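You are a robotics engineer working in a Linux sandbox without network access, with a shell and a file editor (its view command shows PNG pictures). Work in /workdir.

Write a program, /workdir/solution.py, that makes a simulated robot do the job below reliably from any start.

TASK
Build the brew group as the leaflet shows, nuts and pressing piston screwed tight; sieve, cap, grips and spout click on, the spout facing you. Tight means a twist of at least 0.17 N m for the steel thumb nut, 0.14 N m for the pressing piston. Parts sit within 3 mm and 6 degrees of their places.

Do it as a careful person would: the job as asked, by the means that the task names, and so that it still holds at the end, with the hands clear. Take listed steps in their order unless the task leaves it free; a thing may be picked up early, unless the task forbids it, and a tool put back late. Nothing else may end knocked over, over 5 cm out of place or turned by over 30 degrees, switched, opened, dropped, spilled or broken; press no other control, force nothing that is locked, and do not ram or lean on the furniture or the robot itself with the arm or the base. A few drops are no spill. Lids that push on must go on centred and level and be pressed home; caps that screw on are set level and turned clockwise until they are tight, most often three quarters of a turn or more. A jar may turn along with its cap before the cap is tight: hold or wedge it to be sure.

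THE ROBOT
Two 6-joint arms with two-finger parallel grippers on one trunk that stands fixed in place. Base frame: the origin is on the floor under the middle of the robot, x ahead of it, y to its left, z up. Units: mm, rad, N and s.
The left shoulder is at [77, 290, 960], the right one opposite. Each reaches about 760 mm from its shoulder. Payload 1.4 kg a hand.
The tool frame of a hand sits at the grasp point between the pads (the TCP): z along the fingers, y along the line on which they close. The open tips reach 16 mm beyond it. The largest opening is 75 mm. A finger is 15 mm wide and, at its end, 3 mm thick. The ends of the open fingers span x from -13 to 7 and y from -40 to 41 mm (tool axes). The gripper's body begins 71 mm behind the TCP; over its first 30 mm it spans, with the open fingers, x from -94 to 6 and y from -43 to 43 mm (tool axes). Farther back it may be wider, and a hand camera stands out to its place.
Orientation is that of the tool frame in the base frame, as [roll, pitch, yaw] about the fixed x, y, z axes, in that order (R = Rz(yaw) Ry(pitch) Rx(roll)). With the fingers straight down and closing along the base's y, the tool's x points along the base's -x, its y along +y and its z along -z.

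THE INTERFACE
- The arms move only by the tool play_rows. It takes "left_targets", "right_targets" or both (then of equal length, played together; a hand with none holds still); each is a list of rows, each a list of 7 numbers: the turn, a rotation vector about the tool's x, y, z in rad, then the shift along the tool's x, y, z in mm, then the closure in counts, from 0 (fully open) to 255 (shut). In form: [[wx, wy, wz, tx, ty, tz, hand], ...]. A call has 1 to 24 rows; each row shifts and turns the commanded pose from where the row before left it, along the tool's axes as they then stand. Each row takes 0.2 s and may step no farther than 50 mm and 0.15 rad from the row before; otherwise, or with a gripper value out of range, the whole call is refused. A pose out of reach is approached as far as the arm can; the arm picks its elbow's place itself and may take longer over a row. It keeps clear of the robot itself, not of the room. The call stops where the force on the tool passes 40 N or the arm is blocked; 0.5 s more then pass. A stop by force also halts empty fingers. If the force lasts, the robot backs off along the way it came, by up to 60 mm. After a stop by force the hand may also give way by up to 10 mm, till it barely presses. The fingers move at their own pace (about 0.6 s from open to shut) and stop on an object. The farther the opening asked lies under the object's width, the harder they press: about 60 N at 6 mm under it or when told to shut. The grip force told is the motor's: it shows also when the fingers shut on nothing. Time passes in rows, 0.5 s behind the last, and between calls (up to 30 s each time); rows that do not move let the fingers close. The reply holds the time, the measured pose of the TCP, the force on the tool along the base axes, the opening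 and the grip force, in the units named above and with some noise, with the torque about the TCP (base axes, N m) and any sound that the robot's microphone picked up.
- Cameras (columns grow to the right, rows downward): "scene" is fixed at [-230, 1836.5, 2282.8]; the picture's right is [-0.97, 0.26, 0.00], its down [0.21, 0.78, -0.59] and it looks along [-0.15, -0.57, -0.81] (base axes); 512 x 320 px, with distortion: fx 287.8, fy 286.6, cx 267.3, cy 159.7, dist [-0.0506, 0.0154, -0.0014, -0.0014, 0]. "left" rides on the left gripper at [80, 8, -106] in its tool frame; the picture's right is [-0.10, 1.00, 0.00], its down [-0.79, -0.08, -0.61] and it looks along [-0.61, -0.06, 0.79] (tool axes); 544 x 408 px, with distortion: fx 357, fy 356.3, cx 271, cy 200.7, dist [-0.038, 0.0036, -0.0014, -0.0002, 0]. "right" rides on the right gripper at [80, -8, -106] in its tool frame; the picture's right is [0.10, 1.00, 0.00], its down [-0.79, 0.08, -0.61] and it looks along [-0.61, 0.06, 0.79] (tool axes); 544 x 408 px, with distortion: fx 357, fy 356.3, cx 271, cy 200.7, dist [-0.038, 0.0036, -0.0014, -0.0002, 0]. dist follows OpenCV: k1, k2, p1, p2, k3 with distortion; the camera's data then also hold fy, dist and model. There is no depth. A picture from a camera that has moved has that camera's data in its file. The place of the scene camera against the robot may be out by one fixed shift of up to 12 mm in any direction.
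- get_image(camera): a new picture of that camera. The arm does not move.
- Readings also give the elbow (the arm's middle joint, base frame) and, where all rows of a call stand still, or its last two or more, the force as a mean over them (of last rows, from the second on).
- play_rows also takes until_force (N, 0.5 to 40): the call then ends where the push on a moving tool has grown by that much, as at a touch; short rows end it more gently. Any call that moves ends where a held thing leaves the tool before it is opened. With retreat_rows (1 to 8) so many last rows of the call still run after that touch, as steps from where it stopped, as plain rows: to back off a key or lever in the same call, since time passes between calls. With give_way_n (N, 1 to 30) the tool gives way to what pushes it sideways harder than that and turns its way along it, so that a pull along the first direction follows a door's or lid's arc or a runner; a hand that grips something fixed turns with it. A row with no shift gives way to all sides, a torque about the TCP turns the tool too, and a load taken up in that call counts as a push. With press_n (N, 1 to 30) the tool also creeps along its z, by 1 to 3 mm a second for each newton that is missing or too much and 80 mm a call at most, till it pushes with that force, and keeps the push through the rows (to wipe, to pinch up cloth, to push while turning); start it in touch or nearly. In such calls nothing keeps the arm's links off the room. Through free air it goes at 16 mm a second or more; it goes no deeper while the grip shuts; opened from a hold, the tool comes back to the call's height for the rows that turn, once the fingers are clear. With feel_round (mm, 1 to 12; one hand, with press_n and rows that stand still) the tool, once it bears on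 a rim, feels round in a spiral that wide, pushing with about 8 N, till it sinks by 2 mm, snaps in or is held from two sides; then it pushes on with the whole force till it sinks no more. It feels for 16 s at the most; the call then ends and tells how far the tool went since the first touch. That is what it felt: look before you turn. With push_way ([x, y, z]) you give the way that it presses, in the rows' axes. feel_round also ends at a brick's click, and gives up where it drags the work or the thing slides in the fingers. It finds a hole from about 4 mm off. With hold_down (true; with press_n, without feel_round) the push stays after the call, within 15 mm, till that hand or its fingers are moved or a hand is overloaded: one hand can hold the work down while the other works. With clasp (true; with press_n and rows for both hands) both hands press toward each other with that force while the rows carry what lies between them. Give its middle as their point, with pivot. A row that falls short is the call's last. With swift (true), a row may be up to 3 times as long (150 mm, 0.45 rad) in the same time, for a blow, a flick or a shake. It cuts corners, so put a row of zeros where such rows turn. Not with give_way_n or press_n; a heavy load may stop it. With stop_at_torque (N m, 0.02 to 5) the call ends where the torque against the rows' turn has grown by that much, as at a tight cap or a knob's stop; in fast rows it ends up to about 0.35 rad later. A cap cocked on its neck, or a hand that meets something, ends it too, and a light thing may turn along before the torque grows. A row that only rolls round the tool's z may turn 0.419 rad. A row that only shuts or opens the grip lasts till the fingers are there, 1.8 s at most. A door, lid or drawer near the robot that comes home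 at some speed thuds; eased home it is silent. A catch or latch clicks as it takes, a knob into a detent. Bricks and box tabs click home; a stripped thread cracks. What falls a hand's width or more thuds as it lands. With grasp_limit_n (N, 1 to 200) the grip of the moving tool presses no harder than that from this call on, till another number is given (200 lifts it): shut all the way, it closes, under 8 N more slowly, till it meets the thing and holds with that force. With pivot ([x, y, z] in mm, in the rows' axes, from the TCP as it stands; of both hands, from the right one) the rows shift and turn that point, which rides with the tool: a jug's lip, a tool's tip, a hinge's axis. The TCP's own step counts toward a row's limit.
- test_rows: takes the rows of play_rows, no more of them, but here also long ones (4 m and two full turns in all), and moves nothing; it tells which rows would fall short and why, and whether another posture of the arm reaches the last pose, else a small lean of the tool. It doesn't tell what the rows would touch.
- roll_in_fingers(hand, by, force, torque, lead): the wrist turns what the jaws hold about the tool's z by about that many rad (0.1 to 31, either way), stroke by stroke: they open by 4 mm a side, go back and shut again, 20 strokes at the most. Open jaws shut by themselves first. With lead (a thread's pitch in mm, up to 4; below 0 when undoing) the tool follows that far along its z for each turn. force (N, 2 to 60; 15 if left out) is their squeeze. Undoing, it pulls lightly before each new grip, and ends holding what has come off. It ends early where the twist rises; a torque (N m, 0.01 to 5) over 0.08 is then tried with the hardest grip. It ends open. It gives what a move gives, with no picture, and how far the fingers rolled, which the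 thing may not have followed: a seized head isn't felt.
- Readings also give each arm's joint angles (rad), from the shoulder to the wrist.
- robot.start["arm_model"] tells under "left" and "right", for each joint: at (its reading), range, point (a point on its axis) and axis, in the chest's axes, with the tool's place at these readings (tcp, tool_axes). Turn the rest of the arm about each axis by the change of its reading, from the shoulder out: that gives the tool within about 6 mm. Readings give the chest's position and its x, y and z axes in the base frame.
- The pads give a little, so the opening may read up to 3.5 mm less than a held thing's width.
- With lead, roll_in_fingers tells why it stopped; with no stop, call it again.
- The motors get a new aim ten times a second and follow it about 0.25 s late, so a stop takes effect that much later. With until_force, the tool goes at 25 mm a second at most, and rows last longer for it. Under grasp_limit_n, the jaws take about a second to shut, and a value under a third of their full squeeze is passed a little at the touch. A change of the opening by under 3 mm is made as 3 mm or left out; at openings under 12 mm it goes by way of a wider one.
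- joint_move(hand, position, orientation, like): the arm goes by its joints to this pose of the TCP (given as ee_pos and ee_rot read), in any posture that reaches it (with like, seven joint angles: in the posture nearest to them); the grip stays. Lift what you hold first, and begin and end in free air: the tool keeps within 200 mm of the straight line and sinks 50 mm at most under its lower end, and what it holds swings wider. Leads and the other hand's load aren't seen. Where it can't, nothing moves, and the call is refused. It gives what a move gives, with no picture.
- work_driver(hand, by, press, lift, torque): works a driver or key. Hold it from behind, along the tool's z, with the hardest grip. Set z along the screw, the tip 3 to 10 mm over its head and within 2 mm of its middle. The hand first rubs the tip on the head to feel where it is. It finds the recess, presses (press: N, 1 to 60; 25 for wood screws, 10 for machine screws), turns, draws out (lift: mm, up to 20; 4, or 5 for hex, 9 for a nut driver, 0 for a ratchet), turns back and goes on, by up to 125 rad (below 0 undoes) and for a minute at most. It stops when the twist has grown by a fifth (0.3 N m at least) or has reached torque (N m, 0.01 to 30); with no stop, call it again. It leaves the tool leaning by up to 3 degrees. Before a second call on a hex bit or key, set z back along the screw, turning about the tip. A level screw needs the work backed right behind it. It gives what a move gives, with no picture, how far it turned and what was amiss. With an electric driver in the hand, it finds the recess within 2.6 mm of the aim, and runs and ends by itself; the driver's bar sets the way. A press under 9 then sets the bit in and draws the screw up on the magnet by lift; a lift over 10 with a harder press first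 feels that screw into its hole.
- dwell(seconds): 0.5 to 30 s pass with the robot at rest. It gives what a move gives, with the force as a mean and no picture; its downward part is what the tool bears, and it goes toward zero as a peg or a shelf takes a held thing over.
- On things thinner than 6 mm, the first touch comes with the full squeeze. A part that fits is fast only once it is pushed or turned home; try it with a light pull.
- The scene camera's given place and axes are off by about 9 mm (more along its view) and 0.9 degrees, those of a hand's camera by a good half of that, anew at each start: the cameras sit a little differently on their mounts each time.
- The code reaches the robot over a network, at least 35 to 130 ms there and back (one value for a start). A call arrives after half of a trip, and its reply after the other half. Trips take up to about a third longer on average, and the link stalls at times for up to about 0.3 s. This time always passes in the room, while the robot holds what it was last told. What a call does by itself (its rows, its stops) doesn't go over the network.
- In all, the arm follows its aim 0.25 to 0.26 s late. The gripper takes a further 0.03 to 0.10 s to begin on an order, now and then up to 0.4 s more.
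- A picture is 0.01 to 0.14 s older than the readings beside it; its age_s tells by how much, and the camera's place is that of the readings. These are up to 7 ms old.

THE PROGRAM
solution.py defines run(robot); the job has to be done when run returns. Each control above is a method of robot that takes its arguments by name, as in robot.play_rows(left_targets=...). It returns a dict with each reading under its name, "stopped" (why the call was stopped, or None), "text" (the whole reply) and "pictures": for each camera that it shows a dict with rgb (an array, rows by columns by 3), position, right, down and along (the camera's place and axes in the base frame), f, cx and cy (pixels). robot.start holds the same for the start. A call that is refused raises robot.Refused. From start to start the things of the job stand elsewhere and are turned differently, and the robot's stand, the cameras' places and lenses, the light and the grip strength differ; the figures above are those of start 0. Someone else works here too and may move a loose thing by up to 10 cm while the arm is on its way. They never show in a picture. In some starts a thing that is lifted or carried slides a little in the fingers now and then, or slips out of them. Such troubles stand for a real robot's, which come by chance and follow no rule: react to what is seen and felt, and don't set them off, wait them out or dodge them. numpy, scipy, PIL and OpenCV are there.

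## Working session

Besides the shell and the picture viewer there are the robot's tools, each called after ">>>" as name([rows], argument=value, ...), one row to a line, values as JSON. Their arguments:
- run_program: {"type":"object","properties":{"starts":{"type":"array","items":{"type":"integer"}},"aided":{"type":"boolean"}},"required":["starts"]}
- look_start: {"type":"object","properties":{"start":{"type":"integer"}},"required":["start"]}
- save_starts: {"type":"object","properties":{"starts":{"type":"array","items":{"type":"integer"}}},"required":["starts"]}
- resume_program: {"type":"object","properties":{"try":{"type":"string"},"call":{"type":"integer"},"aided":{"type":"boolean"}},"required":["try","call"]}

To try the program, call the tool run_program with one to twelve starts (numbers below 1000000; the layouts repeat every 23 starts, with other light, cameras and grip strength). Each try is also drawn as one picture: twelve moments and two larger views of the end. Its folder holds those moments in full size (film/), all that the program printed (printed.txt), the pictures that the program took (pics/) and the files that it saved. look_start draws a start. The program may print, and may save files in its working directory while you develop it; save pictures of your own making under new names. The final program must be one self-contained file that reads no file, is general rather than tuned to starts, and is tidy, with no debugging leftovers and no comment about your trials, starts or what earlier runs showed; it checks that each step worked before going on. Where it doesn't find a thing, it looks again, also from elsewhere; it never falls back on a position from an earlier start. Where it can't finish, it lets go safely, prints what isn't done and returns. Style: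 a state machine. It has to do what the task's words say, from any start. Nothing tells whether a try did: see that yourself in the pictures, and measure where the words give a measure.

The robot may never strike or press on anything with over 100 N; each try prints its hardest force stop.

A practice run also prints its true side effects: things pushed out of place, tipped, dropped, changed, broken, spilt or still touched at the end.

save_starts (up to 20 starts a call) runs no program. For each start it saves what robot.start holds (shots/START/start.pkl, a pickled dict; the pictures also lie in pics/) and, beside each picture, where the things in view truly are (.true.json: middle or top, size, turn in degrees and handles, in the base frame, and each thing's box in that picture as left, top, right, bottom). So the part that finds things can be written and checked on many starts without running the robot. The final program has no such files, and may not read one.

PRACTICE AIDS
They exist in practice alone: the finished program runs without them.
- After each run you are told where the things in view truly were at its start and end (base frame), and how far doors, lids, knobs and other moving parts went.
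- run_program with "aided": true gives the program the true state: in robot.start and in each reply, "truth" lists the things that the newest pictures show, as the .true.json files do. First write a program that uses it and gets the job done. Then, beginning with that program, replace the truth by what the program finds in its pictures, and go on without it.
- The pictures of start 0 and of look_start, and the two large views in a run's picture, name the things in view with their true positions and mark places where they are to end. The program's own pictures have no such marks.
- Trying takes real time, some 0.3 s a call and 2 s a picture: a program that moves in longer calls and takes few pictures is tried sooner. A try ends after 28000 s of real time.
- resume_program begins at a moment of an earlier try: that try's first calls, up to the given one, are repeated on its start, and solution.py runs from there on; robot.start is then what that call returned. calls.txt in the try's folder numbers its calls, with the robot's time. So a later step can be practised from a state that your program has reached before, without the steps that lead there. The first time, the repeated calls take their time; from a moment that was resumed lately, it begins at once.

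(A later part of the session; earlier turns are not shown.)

```bash
cd /workdir; cat src/n_job.py src/z_dev.py src/c3_steps.py
```

```text
# ---------------------------------------------------------------- the job, as a state machine

SQUEEZE = {"piston ring": 10}
PATIENCE = 16  # how often a state may be entered for one step


class Job:
    """Each state is a method that gives the name of the next one."""

    def __init__(self, robot):
        self.worker, self.steps, self.state = Worker(robot), list(STEPS), "survey"
        self.thing, self.move, self.seat, self.side_views = None, None, None, []
        self.visits, self.faults = collections.Counter(), []

    def run(self):
        while self.state:
            trace_state(self)
            self.visits[self.state] += 1
            try:
                self.state = getattr(self, self.state)() if self.visits[self.state] <= PATIENCE else "finish"
            except (Trouble, self.worker.body.robot.Refused) as trouble:
                print("Trouble: %s." % trouble)
                self.state = "survey" if self.state == "survey" else "recover"

    def survey(self):
        self.worker.take_stock(self.steps)
        return "choose"

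    def search(self):
        self.worker.search(self.steps)
        return "choose"

    def stand(self, step):
        """Where the base is to stand for a step: near the robot, but at first with room for the pin in front of it."""
        middle = np.mean([board.T[1, 3] for board in self.worker.bench.boards])
        return standing(464 if step.kind in ("ejector piston", "locking pin") else 366, middle - np.clip(middle, -15, 15), TABLE, -np.pi / 2)

    def base_is_placed(self):
        stand = self.stand(self.steps[0])
        leeway = [30, 24, 12 * DEG] if stand[0, 3] > 400 else [16, 11, 3.5 * DEG]
        return (abs(offset(stand, self.worker.base.T)[[0, 1, 5]]) < leeway).all()

    def handling(self, thing, bold=False):
        step = next(step for step in self.steps[:1] + STEPS if step.kind == thing.kind)
        seat = self.stand(step) @ step.seat if self.state == "clear_way" else self.worker.seat_of(step)
        return Handling(self.worker.arms, self.worker.bench, thing, step, seat, bold)

    def lane(self, points):
        """How far points are from the way of the base to its last stand."""
        corners = [T[:2, 3] for T in (self.worker.base.T, self.stand(self.steps[0]), self.stand(self.steps[-1]))]
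        line = np.linspace(corners[:2], corners[1:], 8).reshape(-1, 2)
        return np.linalg.norm(points[..., None, :2] - line, axis=-1).min(-1)

    def clear_way(self):
        worker = self.worker
        for thing in worker.loose:
            cloud = thing.cloud
            if (self.lane(cloud) < np.where(worker.bench.ground(cloud) > TABLE, 0, 145)).any():
                if not worker.inspect(thing):
                    continue
                allowed = self.lane(PLAN) > 190 + thing.solid.radius
                if move := self.handling(thing).to_bench(allowed) or self.handling(thing, True).to_bench(allowed):
                    if worker.take(thing, move):
                        worker.put_down(move)
                    return "clear_way"
        return "place_base"

    def place_base(self):
        self.worker.look_at_base()
        if self.base_is_placed():
            return "choose"
        self.worker.drag_base(self.stand(self.steps[0]))
        return "place_base"

    def choose(self):
        if not self.steps:
            return "finish"
        if len(self.worker.built) < 3 and not self.base_is_placed():
            return "clear_way"
        parts = [thing for thing in self.worker.loose if thing.kind == self.steps[0].kind]
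        if not parts:
            return "search"
        self.thing = min(parts, key=lambda thing: np.linalg.norm(thing.middle - self.worker.base.middle))
        return "fetch"

    def fetch(self):
        worker, thing = self.worker, self.thing
        racked = any(np.linalg.norm((T - thing.T)[:3, 3]) < 5 for T in worker.bench.racked(thing.kind))
        if (self.visits["fetch"] > 1 or not racked) and not worker.inspect(thing):
            return "search"
        handling = self.handling(thing)
        direct = self.move = handling.to_seat()
        if direct is None or direct.cost > 3:
            detour = handling.to_bench() or self.handling(thing, True).to_bench()
            if direct is None or detour and detour.cost + 1 < direct.cost:
                self.move = detour
        trace_move(self.move, self.move is direct)
        if self.move is None:
            raise Trouble("the %s cannot be picked up" % thing.kind)
        if not worker.take(thing, self.move):
            return "fetch"
        if self.move is direct:
            self.side_views = []
            return "present"
        worker.put_down(self.move)
        return "fetch"

    def present(self):
        self.seat = self.worker.present(self.move.arm, self.steps[0], self.move.goal, self.side_views)
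        return "insert"

    def insert(self):
        worker, step, arm = self.worker, self.steps[0], self.move.arm
        if worker.insert(arm, step, self.seat):
            return "release"
        worker.withdraw(arm, step, self.seat)
        return "present" if self.visits["insert"] % 3 else "recover"

    def release(self):
        worker, step, arm = self.worker, self.steps[0], self.move.arm
        height = worker.short_of(arm, self.seat) if step.thread else 0
        worker.built[self.thing] = step
        if step.thread:
            worker.run_on(arm)
        worker.let_go(arm, self.move.grasp.width + 2 * LET_GO, 22)
        self.thing.T = worker.seat_of(step) @ shift(z=height) @ self.move.goal
        return "check"

    def check(self):
        """Looks at the part just placed; from elsewhere too, if it does not seem to sit right."""
        worker, step, thing = self.worker, self.steps[0], self.thing
        due = thing.T
        for elsewhere in (False, True):
            thing.T = due
            shots = worker.fresh_views(thing) if elsewhere else [worker.body.look(arm) for arm in worker.arms]
            score, twist = worker.misfit(thing, shots)
            if score > 0.25 and np.linalg.norm(twist[:2]) < 2.5 and twist[2] < step.thread + 2.2 and np.linalg.norm(twist[3:]) < 5 * DEG:
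                return "screw" if step.torque else "done"
        if score > 0.3:
            return "regrip" if self.visits["regrip"] < 3 else self.put_up_with("does not sit right")
        del worker.built[thing]
        return "search"

    def regrip(self):
        """Takes a part again that is in its seat but not home."""
        worker, arm, thing = self.worker, self.move.arm, self.thing
        hold = self.move._replace(grasp=self.move.grasp._replace(T=inv(arm.in_hand)), opening=self.move.grasp.width + 2 * LET_GO)
        tool = thing.T @ hold.grasp.T
        worker.travel(arm, arm.joints_for(shift(z=22) @ tool), hold.opening)
        if not worker.close_on(thing, hold, tool):
            return "check"
        del worker.built[thing]
        return "insert"

    def screw(self):
        worker, step = self.worker, self.steps[0]
        tight = worker.screw(self.thing, step)
        score, twist = worker.misfit(self.thing, [worker.body.look(arm) for arm in worker.arms if not worker.parked(arm)])
        if score < 0.25 or np.linalg.norm(twist[:2]) > 4:
            return "check"
        if tight and twist[2] < 2.5:
            return "done"
        return "screw" if self.visits["screw"] < 8 else self.put_up_with("is not tight")

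    def put_up_with(self, fault):
        self.faults.append("The %s %s." % (self.thing.kind, fault))
        return "done"

    def done(self):
        self.steps.pop(0)
        self.thing, self.seat = None, None
        self.visits.clear()
        return "choose"

    def recover(self):
        """Frees both hands, and finds the base again."""
        worker = self.worker
        for arm in worker.arms:
            worker.body.rest(arm)
            if arm.held and self.seat is not None and worker.short_of(arm, self.seat) < self.steps[0].depth + 5:
                worker.withdraw(arm, self.steps[0], self.seat)
            elif not arm.held and arm.closure == 255:
                worker.let_go(arm, arm.width + 10, 25)
        worker.look_at_base()
        for arm in worker.arms:
            if arm.held:
                arm.held.T = arm.tool @ arm.in_hand
                worker.put_down(self.handling(arm.held).to_bench() or self.handling(arm.held).anyhow())
        return "check" if self.thing in worker.built else "choose"

    def finish(self):
        """Lays down what is still held, takes the hands clear and tells what is not done."""
        worker = self.worker
        for arm in 2 * worker.arms if worker.bench else ():
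            with contextlib.suppress(Trouble, worker.body.robot.Refused):
                if arm.held:
                    worker.put_down(self.handling(arm.held).anyhow())
                worker.park(arm)
        self.faults += ["The %s is not fitted." % step.kind for step in self.steps]
        print("\n".join(self.faults) or "The brew group is built.")


# development hooks (stripped by the build)
import pickle, sys, time, os, json, traceback
VERBOSE = 1
np.set_printoptions(legacy='1.25')
class DEV: limit = 1500; calls = 0; truth = []; pics = 0; stop = None; time = 0; seen = collections.Counter(); most = 4; skip = True; peek = True
def trace(*a, level=1):
    if level <= VERBOSE: print('%4d' % DEV.calls, *[np.round(x, 2 if np.abs(x).max() < 1 else 1).tolist() if isinstance(x, (np.ndarray, float, np.floating)) or isinstance(x, list) and x and isinstance(x[0], np.ndarray) else x for x in a], flush=True)
def trace_call(arm, r):
    extra = [l for l in r['text'].split('\n') if l and not l.startswith(('left_', 'right_', 'time', 'chest', 'left joints', 'right joints'))]
    if extra or r['stopped']: trace('   !', arm.hand, r['time'], r['stopped'], str(extra)[:330])
def trace_motion(arm, r, aims):
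    with open('motion.pkl', 'ab') as f: pickle.dump((DEV.calls, arm.hand, arm.q, arm.aim, np.array(aims), read_joints(arm.hand, r), bool(arm.held), [x.name for x in traceback.extract_stack()[-7:-2]], r[arm.hand + '_contact_force'], r[arm.hand + '_ft_torque'], r[arm.hand + '_gripper_width']), f)
def true_of(kind, middle):
    c = [t for t in DEV.truth if KIND.get(t['name'], t['name']) == kind]
    if not c: return 'no truth'
    t = min(c, key=lambda t: np.linalg.norm(middle - t['centre'])); return f"off {(middle - t['centre']).round(1).tolist()} true yaw {t['yaw']} tilt {t['tilt']}"
def true_in(base, thing):
    b = [t for t in DEV.truth if t['name'] == 'brew group base'][0]; c = [t for t in DEV.truth if KIND.get(t['name'], t['name']) == thing.kind]
    if not c: return 'no truth'
    t = min(c, key=lambda t: np.linalg.norm(thing.middle - t['centre']))
    return f"mine {apply(inv(base.T), thing.middle).round(1).tolist()} true {apply(inv(standing(*b['centre'][:2], 740, b['yaw'] * DEG)), t['centre']).round(1).tolist()} tilt {t['tilt']} z {t['foot_top_z']}"
def trace_thing(kind, score, T, shots=()):
    if T is None: return trace('  found', kind, 'NONE')
    th = Thing(kind, T); trace('  found', kind, score, th.middle.round(), 'yaw', round(yaw_of(T) / DEG), 'lean', round(lean_of(kind, T) / DEG), true_of(kind, th.middle))
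    if shots: it = th.shown(); trace_views([s.view([it]) for s in shots], it)
def trace_views(views, item):
    try: sheet([overlay(v, crop=item, pad=45, size=420, text=str(DEV.calls)) for v in views], len(views), 'v%04d.jpg' % DEV.calls)
    except Exception as e: trace('no overlay', e)
def trace_move(m, direct):
    trace('  plan', 'NONE' if m is None else f"{'seat' if direct else 'bench'} {m.cost:.1f} {m.arm.hand} pick{angle_between(m.pick[:3,2],-Z)/DEG:.0f} put{angle_between((m.goal@m.grasp.T)[:3,2],-Z)/DEG:.0f} w{m.grasp.width:.0f}+{m.opening-m.grasp.width:.0f} {m.goal[:3,3].round()}")
class Halt(BaseException): pass
def trace_state(job):
    if job.state == 'choose' and hasattr(job, 'after_survey'): job.steps = job.after_survey; del job.after_survey
    b = job.worker.body; robot, reading = b.robot, b.reading; b.robot = None; b.reading = {k: v for k, v in reading.items() if k != 'pictures'}; b.sounds = ''
    blob = pickle.dumps(job); b.robot = robot
    import zlib; open('ck%04d.pkl' % DEV.calls, 'wb').write(zlib.compress(blob, 1))
    DEV.seen[job.state, len(job.steps)] += 1
    if DEV.skip and job.state == 'choose' and job.visits['insert'] >= 3: trace('SKIP'); job.done()
    if DEV.stop and DEV.stop(job) or DEV.seen[job.state, len(job.steps)] > (12 if job.state in ('place_base', 'screw') else 2 if job.state in ('recover', 'search') else DEV.most): raise Halt()
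class Counted:
    def __init__(self, robot): self._r = robot
    def __getattr__(self, name):
        f = getattr(self._r, name)
        if not callable(f) or name == 'Refused': return f
        def call(**kw):
            if time.time() - DEV.t0 > DEV.limit: raise Halt()
            r = f(**kw); DEV.calls += 1; DEV.time = r.get('time', DEV.time)
            if name == 'get_image':
                DEV.pics += 1; new = r.get('truth') or []
                for t in new:
                    old = [o for o in DEV.truth if o['name'] == t['name'] and not any(o is n for n in new)]
                    twin = t['name'] in ('long spring', 'side frame', 'steel thumb nut', 'release grip')
                    DEV.truth = [o for o in DEV.truth if not (any(o is x for x in old) and (not twin or np.linalg.norm(np.subtract(o['centre'], t['centre'])) < 25))] + [t]
            return r
        return call
def dev_run(robot, stop=None, hook=None, steps=None):
    sys.stdout = open('out.txt', 'w', buffering=1); DEV.t0 = time.time(); DEV.stop = stop
    import types, zlib; m = sys.modules.setdefault(Job.__module__, types.ModuleType('x'))
    for k, v in list(globals().items()):
        if isinstance(v, type) and not hasattr(m, k): setattr(m, k, v)
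    Thing.__getstate__ = lambda s: {k: v for k, v in s.__dict__.items() if k != 'solid'}
    Thing.__setstate__ = lambda s, d: s.__dict__.update(d, solid=SOLIDS[d['kind']])
    if robot.start.get('time', 1) > 0:
        run, call = open('/workdir/resume.txt').read().split(); DEV.calls = int(call)
        job = pickle.loads(zlib.decompress(open('/workdir/runs/%s/ck%04d.pkl' % (run, DEV.calls), 'rb').read())); job.worker.body.robot = Counted(robot)
        for a in job.worker.arms: a.__dict__.setdefault('bias', np.zeros(6))
        job.worker.built = {t: min((s for s in STEPS if s.kind == o.kind), key=lambda s: np.abs(s.seat - o.seat).sum()) for t, o in job.worker.built.items()}
        if steps: job.steps = steps(int(os.getcwd().split('start')[-1]))
        job.steps = [min((s for s in STEPS if s.kind == o.kind), key=lambda s: np.abs(s.seat - o.seat).sum()) for o in job.steps]
    else:
        job = Job(Counted(robot))
        if steps: job.after_survey = steps(int(os.getcwd().split('start')[-1]))
    try: (hook or Job.run)(job)
    except Halt: pass
    except Exception: traceback.print_exc(file=sys.stdout)
# ---------------------------------------------------------------- the leaflet's steps

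class Step:
    """A part, its seat on the base, how deep it goes in, and how it is made fast.

    The fuss tells how much a tilted hand hinders the fitting.
    """

    def __init__(self, kind, seat, depth, fuss=1.0, press=0, thread=0.0, torque=0.0):
        self.kind, self.seat, self.depth, self.fuss = kind, seat, depth, fuss
        self.press, self.thread, self.torque = press, thread, torque
        self.askew = (1.2 if kind in ("cylinder", "side frame", "head plate") else 2.5) * DEG


STEPS = [
    Step("ejector piston", shift(z=15), 24.3),
    Step("locking pin", pose(PIN_HOLE + 30.2 * Y) @ turn(X, np.pi / 2), 29.5),
    Step("piston ring", shift(z=48.9), 11.1),
    Step("sieve", shift(z=55.5), 4.5, press=22),
    Step("cylinder", shift(z=41), 98),
    *[Step("spring", shift(s * ROD_X, 0, 61), 78) for s in (1, -1)],
    *[Step("side frame", shift(s * FRAME_X, 0, 14.9), 22.2) for s in (1, -1)],
    Step("head plate", shift(z=120.8), 18.2),
    *[Step("thumb nut", shift(s * ROD_X, 0, 127.2), 11.8, fuss=3, thread=7.5, torque=0.17) for s in (-1, 1)],
    Step("pressing piston", shift(z=103.2), 26, fuss=3, thread=20, torque=0.14),
    Step("plunger", shift(z=143.2), 19.6, fuss=0.5),
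    Step("cap", shift(z=163.2), 10, press=22),
    Step("spout", shift(z=178.1), 8.9, fuss=2, press=22),
    *[Step("grip", shift(s * TAB_X, 0, 127.2), 7.5, fuss=3, press=22) for s in (-1, 1)],
]
HOSTS = {"piston ring": "ejector piston", "sieve": "ejector piston", "pressing piston": "head plate",
         "plunger": "pressing piston", "cap": "plunger", "spout": "cap", "grip": "head plate"}
LIFT = 45.0  # how far the hand comes straight down on a part, and lifts it
LET_GO = 3.5  # how far each finger opens to let go at a seat
```

```bash
cd /workdir; cat src/k_grasp.py src/l_screw.py src/l_drag.py
```

```text
# ---------------------------------------------------------------- grasps

HOLDS = {  # where the fingers may close on a part: point, direction, width, how far the tips reach past, and a cost
    "ejector piston": [((0, 0, 41.5), X, 29.5, 3.5, 0), ((0, 0, 31.6), X, 37.6, 6, 0.3)],
    "locking pin": [((0, 0, 53), X, 13.9, 2, 0), ((0, 0, 50), X, 13.9, -0.5, 0.4), ((0, 0, 30.1), Z, 60.2, 3, 2)],
    "piston ring": [((0, 0, 3), X, 39, 4, 0), ((0, 0, 4), X, 39, 2.5, 0.5)],
    "sieve": [((0, 0, 4), X, 37.8, 3.5, 0), ((0, 0, 4), X, 37.8, 2, 0.5)],
    "cylinder": [((0, 0, 41), Y, 52, 7, 0), ((0, 0, 26), Y, 47.1, 6, 0.7)],
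    "spring": [((0, 0, 50), X, 13.4, 6, 0), ((0, 0, 42), X, 13.4, 4, 0.5)],
    "side frame": [((0, 0, 94), Y, 51.8, 10, 0.3), ((0, 0, 80), Y, 51.8, 1.5, 1)] + [((0, y, 96), X, 5.8, 4, 0) for y in (-19, 19)],
    "head plate": [((x, 0, 6.5), Y, 57.5, 4, abs(x) / 40) for x in (0, -25, 25, -50, 50)]
    + [((x, 0, 5.5), X, 58, 2, 2) for x in (-47, 47)] + [((x, 0, 11), X, 6, 2, 2.5) for x in (-TAB_X, TAB_X)],
    "thumb nut": [((0, 0, 10), X, 24.6, 4, 0)],
    "pressing piston": [((0, 0, 52), X, 27.8, 7, 0), ((0, 0, 27.7), X, 46, 6, 1.5)],
    "plunger": [((0, 0, 26), X, 11.8, 4, 0), ((0, 0, 22), X, 11.8, 3, 0.5), ((0, 0, 15), Z, 30, 3, 2)],
    "cap": [((0, 0, 8), X, 23.9, 5, 0)],
    "spout": [((0, 0, 10), X, 15.8, 6, 0), ((0, -12, 14.1), Y, 39.8, 2.5, 1)],
    "grip": [((0, 0, 7.3), Y, 30, 4, 0), ((0, 0, 7.3), X, 14, 4, 0.3)],
}
Grasp = collections.namedtuple("Grasp", "T width cost")
Move = collections.namedtuple("Move", "cost arm grasp pick opening goal")


@functools.cache
def grasps(kind):
    """The tool poses, in a part's frame, that hold it with nothing but the pads touching."""
    found, tilts = [], np.arange(-180, 180, 6 if kind == "locking pin" else 10) * DEG
    for point, axis, width, depth, cost in HOLDS[kind]:
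        down = X if axis[2] else -Z
        for sign, tilt in itertools.product((1, -1) if kind in NOT_ROUND or axis[2] else (1,), tilts):
            T = pose(point, np.c_[np.cross(sign * axis, down), sign * axis, down]) @ turn(Y, tilt) @ shift(0.2 * depth - 1, 0, depth - TIP)
            cloud = apply(inv(T), SOLIDS[kind].cloud)
            margin = np.where(abs(cloud[:, 1]) > width / 2 + 1.2, 1.8, -0.4)
            fingers = min((FINGERS["left", s].distance(cloud - s * width / 2 * Y) - margin).min() for s in (1, -1))
            if fingers > 0 and cloud[cloud[:, 0] < 110, 2].min() > -56:
                found.append(Grasp(T, width, cost))
    return found


def alike(kind, T):
    """All the poses in which a part lies just as it does at T."""
    if kind not in NOT_ROUND:
        T = T @ turn(Z, np.arctan2(T[2, 1], T[2, 0]) + np.pi / 2)
    poses = T @ symmetries(kind)
    if kind in EITHER_WAY_UP:
        poses = np.concatenate([poses, poses @ shift(z=2 * SOLIDS[kind].middle[2]) @ turn(X, np.pi)])
    return poses


def steady_rests(kind, now):
    """The rests to lay a part down in, none worse than its present one, each in the ways that differ to the fingers."""
    found = []
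    for rest in rests(kind):
        rolls = kind not in NOT_ROUND and abs(rest[2, 2]) < 0.99
        steady = sum(falls_back(kind, rest, turn(axis, 7 * DEG) @ rest) for axis in (X, Y, -X, -Y)) >= 3
        if (steady or rolls) and lean_of(kind, rest) < lean_of(kind, now) + 20 * DEG:
            found += list(alike(kind, rest)[::1 if kind in NOT_ROUND else 12 if rolls else 24])
    return found


def strain(arm, tools, ways):
    """How awkward tool poses are for an arm that also has to get away from them along the ways; inf where it cannot."""
    postures = arm.rough_joints(tools)
    spare = np.min([leeway(postures)] + [leeway(arm.rough_joints(pose(way) @ tools)) + 0.03 for way in ways], 0)
    lowest = (tools[..., 2, :3] @ HAND_CORNERS.T).min(-1) + tools[..., 2, 3]
    cost = (3 * (0.25 - spare).clip(0) + 0.08 * postures[..., 5] ** 2 + 0.3 * postures[..., 4] ** 2
            + 0.6 * np.arccos(-tools[..., 2, 2].clip(-1, 1)) ** 2 + 3 * tools[..., 2, 1] ** 2)
    return np.where((spare > 0.08) & (lowest > TABLE + 4) & (abs(tools[..., 2, 1]) < 0.5), cost, np.inf)


def tightness(space, tool, way, width):
    """The least clearance along a straight way from a tool pose."""
    least = AMPLE
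    for share in np.linspace(0, 1, int(np.linalg.norm(way) / 18) + 2):
        least = min(least, space.clearance(space.arm.rough_joints(pose(share * way) @ tool), width))
        if least < 0:
            break
    return least


def cheapest(costs, surcharge, limit=np.inf, most=40):
    """The least cost and its index, where a surcharge that takes time to reckon is added as needed."""
    best = limit, None
    for k in np.argsort(costs)[:most]:
        if costs[k] < best[0] - 0.05:
            best = min(best, (costs[k] + surcharge(k), k), key=first)
    return best if best[1] is not None else (np.inf, None)


class Handling:
    """The ways in which the arms can take one part and bring it to its seat, or to a better place on the bench."""

    def __init__(self, arms, bench, thing, step, seat, bold=False):
        """Bold picks may be a little askew, and may come down on a board's edge. A part in hand keeps its grasp."""
        self.bench, self.thing, self.kind, self.grasps = bench, thing, thing.kind, grasps(thing.kind)
        if holders := [arm for arm in arms if arm.held is thing]:
            arms, self.grasps = holders, [Grasp(inv(arm.in_hand), arm.width + 1, 0) for arm in holders]
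        self.holds = np.array([grasp.T for grasp in self.grasps])[:, None]
        self.spaces = {arm: Space(arm, bench, thing, graze=9 if bold else 0.5) for arm in arms}
        self.pairs = list(itertools.product(arms, range(len(self.grasps))))
        self.way_in = (step.depth + 22 - 12 * seat[2, 2]) * seat[:3, 2]
        askew = [pose(thing.middle) @ turn(Z, yaw * DEG) @ pose(-thing.middle) for yaw in ((0, -12, 12) if bold else (0,))]
        self.picks = np.concatenate([T @ alike(self.kind, thing.T) for T in askew]) @ self.holds
        self.places = seat @ symmetries(self.kind) @ self.holds
        own = np.array([[grasp.cost] for grasp in self.grasps])
        tilt = np.arccos(-self.places[..., 2, 2].clip(-1, 1))
        self.pick_strain = {arm: own if arm.held else strain(arm, self.picks, [LIFT * Z]) + own for arm in arms}
        self.place_strain = {arm: strain(arm, self.places, [self.way_in]) + step.fuss * tilt ** 2 for arm in arms}
        for costs in self.place_strain.values() if step.thread else ():  # room for the first quarter turn
            costs += sum(np.roll(costs - costs.min(1, keepdims=True, initial=99), k, 1).clip(0, 0.6) for k in (2, 4, 6))
        self.pick, self.place = functools.cache(self.pick), functools.cache(self.place)

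    def opening(self, arm, tool, width):
        """A surcharge for a tight spot, and how wide to open the fingers there."""
        best, space = (np.inf, 0), self.spaces[arm]
        if arm.held:
            return 0, width
        shut = min(space.gap(solid, tool @ T, space.points) for spare in (0, 3) for solid, T in arm.shapes(width + 2 * spare)[:2])
        for spare in (10, 6, 3.5) if shut > 0.5 else ():
            opening = min(width + 2 * spare, WIDEST)
            gap = tightness(space, tool, LIFT * Z, opening)
            cost = 0.2 * max(5 - gap, 0) + 0.1 * max(5 - shut, 0) + 0.08 * (10 - spare)
            best = min(best, (cost if gap > 0.5 else np.inf, opening))
            if gap > 4 or gap < -8:
                break
        return best

    def pick(self, arm, g):
        return cheapest(self.pick_strain[arm][g], lambda k: self.opening(arm, self.picks[g, k], self.grasps[g].width)[0])

    def place(self, arm, g):
        def surcharge(k):
            gap = min(tightness(self.spaces[arm], self.places[g, k], self.way_in, self.grasps[g].width + spare)
                      for spare in (0, 2 * LET_GO))
            return 0.2 * max(6 - gap, 0) if gap > 0.5 else np.inf
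        return cheapest(self.place_strain[arm][g], surcharge)

    def move(self, cost, arm, g, goal):
        tool = self.picks[g, self.pick(arm, g)[1]]
        return Move(cost, arm, self.grasps[g], tool, self.opening(arm, tool, self.grasps[g].width)[1], goal)

    def to_seat(self):
        """The best move straight to the seat, or None. Its goal is counted from the seat."""
        least = np.array([self.pick_strain[arm][g].min() + self.place_strain[arm][g].min() for arm, g in self.pairs])
        cost, k = cheapest(least, lambda k: self.pick(*self.pairs[k])[0] + self.place(*self.pairs[k])[0] - least[k])
        if k is None:
            return None
        arm, g = self.pairs[k]
        return self.move(cost, arm, g, symmetries(self.kind)[self.place(arm, g)[1]])

    def free_spots(self, allowed):
        """Level places with room round them: one handy for each arm, and one between them."""
        bench, radius = self.bench, self.thing.solid.radius
        taken = np.zeros(PLAN.shape[:2], bool)
        taken[cells_of(next(iter(self.spaces.values())).points)] = True
        ground = bench.ground(PLAN)
        level = np.maximum(depth_in(ground > TABLE), depth_in(ground == TABLE))
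        room = np.minimum(depth_in(~taken), bench.room - 10) - radius
        worth = np.where(allowed & (level > radius + 8) & (room > 12), 5 * room.clip(None, 50), -np.inf)
        for anchor in ((430, 290), (430, -270), (400, 0)):
            cell = np.unravel_index((worth - np.linalg.norm(PLAN[..., :2] - anchor, axis=2)).argmax(), worth.shape)
            if np.isfinite(worth[cell]):
                yield np.r_[PLAN[cell][:2], ground[cell]]

    def prospects(self, poses):
        """What it would cost to bring the part to its seat from each of the poses; where it cannot be, how it leans."""
        tools = np.array([alike(self.kind, T) for T in poses])[:, None] @ self.holds
        own = np.array([grasp.cost for grasp in self.grasps])
        costs = [strain(arm, tools, [LIFT * Z]).min(2) + own + [self.place(arm, g)[0] for g in range(len(own))]
                 for arm in self.spaces]
        return np.minimum(np.min(costs, (0, 2)), 12 + 4 * lean_of(self.kind, poses[0]))

    def to_bench(self, allowed=True):
        """The best move to a place on the bench, or None. A part may be let go tilted where it drops into its rest."""
        options, extremes = [], self.thing.solid.extremes
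        for spot, rest in itertools.product(self.free_spots(allowed), steady_rests(self.kind, self.thing.T)):
            poses = np.array([standing(*spot, yaw) @ rest for yaw in np.arange(0, 360, 20) * DEG])
            round_ = self.kind not in NOT_ROUND and abs(rest[2, 2]) > 0.99
            after = np.resize(self.prospects(poses[:1] if round_ else poses), len(poses)) + 0.5 * lean_of(self.kind, rest)
            for arm, g in self.pairs:
                least, axis = self.pick_strain[arm][g].min(), (rest @ self.grasps[g].T)[:3, 1]
                for tilt in (0, -10, 10, -20, 20, -30, 30) if np.isfinite(least) and abs(axis[2]) < 0.5 else ():
                    tipped = turn(unit(axis * [1, 1, 0]), tilt * DEG) @ rest
                    if tilt == 0 or falls_back(self.kind, rest, turn(unit(axis * [1, 1, 0]), 1.4 * tilt * DEG) @ rest):
                        goals = poses @ inv(rest) @ shift(z=-apply(tipped, extremes)[:, 2].min()) @ tipped
                        costs = least + after + strain(arm, goals @ self.grasps[g].T, [LIFT * Z]) + abs(tilt) / 60
                        options += [(costs[k], arm, g, goals[k]) for k in np.argsort(costs)[:4] if np.isfinite(costs[k])]

        def surcharge(k):
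            _, arm, g, goal = options[k]
            extra = self.pick(arm, g)[0] - self.pick_strain[arm][g].min()
            if np.isfinite(extra):
                gap = tightness(self.spaces[arm], goal @ self.grasps[g].T, LIFT * Z, min(self.grasps[g].width + 16, WIDEST))
                extra += 0.2 * max(4 - gap, 0) if gap > 0.5 else np.inf
            return extra

        cost, k = cheapest(np.array([option[0] for option in options]), surcharge, most=600)
        return None if k is None else self.move(cost, *options[k][1:])

    def anyhow(self):
        """The easiest move that lays a held part on the bench, however it then comes to lie."""
        (arm, _), extremes = self.pairs[0], apply(inv(self.grasps[0].T), self.thing.solid.extremes)
        options = itertools.product(self.free_spots(True), range(-90, 91, 30), (-20, 0, 20, 40))
        tools = [hand_pose(spot, heading * DEG, pitch * DEG) for spot, heading, pitch in options]
        tools = np.array([shift(z=max(TIP, -(extremes @ T[2, :3]).min())) @ T for T in tools])
        goals = tools @ inv(self.grasps[0].T)
        costs = strain(arm, tools, [LIFT * Z]) + [lean_of(self.kind, T) for T in goals]
        return Move(costs.min(), arm, self.grasps[0], None, None, goals[costs.argmin()])


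# ---------------------------------------------------------------- sweeps for screwing

SCREW_PLAY = 12.0  # how much wider than the part the fingers are as they swing back
SCREW_TIPS = {"thumb nut": 8.5, "pressing piston": 47.0}  # how high over its seat the fingertips stay


def widest_sweep(arms, bench, thing, seat):
    """The arm and the tool poses, in clockwise order, for the longest strokes that can screw a part down."""
    best, tips = (0, None, None), np.r_[thing.T[:2, 3], max(seat[2, 3], thing.T[2, 3] - 5) + SCREW_TIPS[thing.kind]]
    for arm, pitch in itertools.product(arms, (0, 6, 12, 20)):
        space, run = Space(arm, bench, thing), []
        for heading in range(150, -151, -15):
            tool = hand_pose(tips, heading * DEG, pitch * DEG) @ shift(1, 0, -TIP - 0.1 * pitch)
            postures = arm.rough_joints(np.array([tool, shift(z=24) @ tool]))
            free = leeway(postures[0]) > 0.1 and leeway(postures[1], 0.48) > 0.03
            run = run + [tool] if free and space.clearance(postures[0], HOLDS[thing.kind][0][2] + SCREW_PLAY) > 1 else []
            if len(run) > 2:
                travel = np.ptp(arm.rough_joints(np.array(run[-10:]))[:, :5], axis=0).sum()
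                best = max(best, (len(run[-10:]) - pitch / 8 - travel, arm, run[-10:]), key=first)
    trace('  sweep', best[0], best[1] and best[1].hand, best[2] and len(best[2]), best[2] and angle_between(best[2][0][:3, 2], -Z) / DEG)
    return best[1:]


def turning(arm, sweep, weight):
    """Aims that take the hand through a sweep while it bears down with a weight."""
    path = [arm.joints_for(T) for T in (*sweep, sweep[-1])]
    weights = np.r_[weight / 2, np.full(len(sweep) - 1, weight), 0]
    return [aim + arm.pushing(q, -weight * Z) for aim, q, weight in zip(arm.lead(path), path, weights)]


def swinging_back(arm, sweep):
    return arm.lead([arm.joints_for(shift(z=1.5) @ T) for T in (*sweep[::-1], sweep[0])])


# ---------------------------------------------------------------- sliding the base by its rods

FRICTION_ARM = 68.0  # the mean lever of the friction under the base
BASE_RIM = np.array([(x, y, 0) for x in np.linspace(-92, 92, 9) for y in np.linspace(-62, 62, 7) if abs(x) == 92 or abs(y) == 62])


def dragged(T, side, pull):
    """Where the base comes to when one of its rods is pulled a straight way."""
    for _ in range(4):
        turned = side * ROD_X * (pull @ T[:3, 1]) / (ROD_X ** 2 + FRICTION_ARM ** 2)
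        T = pose(pull / 4) @ T @ shift(side * ROD_X) @ turn(Z, turned / 4) @ shift(-side * ROD_X)
    return T


def base_error(T, goal, room):
    twist = offset(goal, T)
    crowding = (16 - on_plan(room, apply(T, BASE_RIM))).clip(0)
    return np.linalg.norm(twist * [1, 1, 0, 0, 0, 130]) + 0.3 * crowding.max() ** 2 + 0.5 * crowding.sum()


def pulls(T, goal, side, room, count=2):
    """A few pulls at one rod that bring the base nearer to its goal, and the poses after each."""
    found = []
    for _ in range(count):
        options = [length * np.array([np.cos(a), np.sin(a), 0]) for length in (42, 28, 17, 9, 4) for a in np.arange(0, 360, 15) * DEG]
        pull = min(options, key=lambda pull: base_error(dragged(T, side, pull), goal, room))
        if not found or base_error(dragged(T, side, pull), goal, room) < base_error(T, goal, room) - 3:
            T = dragged(T, side, pull)
            found.append((pull, T))
    return found


def rod_grasp(arms, bench, base, side, way):
    """The cost, arm and tool pose for holding a rod all along some pulls."""
    start, spaces, moved = base.T, [], np.zeros(3)
    for pull, T in [(0, start)] + way:
        base.T, moved = T, moved + pull
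        spaces.append((pose(moved), {arm: Space(arm, bench) for arm in arms}))
    base.T = start
    options = list(itertools.product((62, 72, 84), range(-90, 91, 15), (35, 45, 55)))
    tools = np.array([hand_pose(apply(start, (side * ROD_X, 0, z)), heading * DEG, pitch * DEG) @ shift(3, 0, -5) for z, heading, pitch in options])
    costs = np.concatenate([strain(arm, tools, [moved, 30 * Z]) + np.array(options)[:, 0] / 30 for arm in arms])

    def surcharge(k):
        arm, tool = arms[k // len(tools)], tools[k % len(tools)]
        gap = min(tightness(space[arm], move @ tool, -LIFT * tool[:3, 2], 36) for move, space in spaces)
        return 0.15 * max(12 - gap, 0) if gap > 3 else np.inf

    cost, k = cheapest(costs, surcharge, most=120)
    return None if k is None else (cost, arms[k // len(tools)], tools[k % len(tools)])
```

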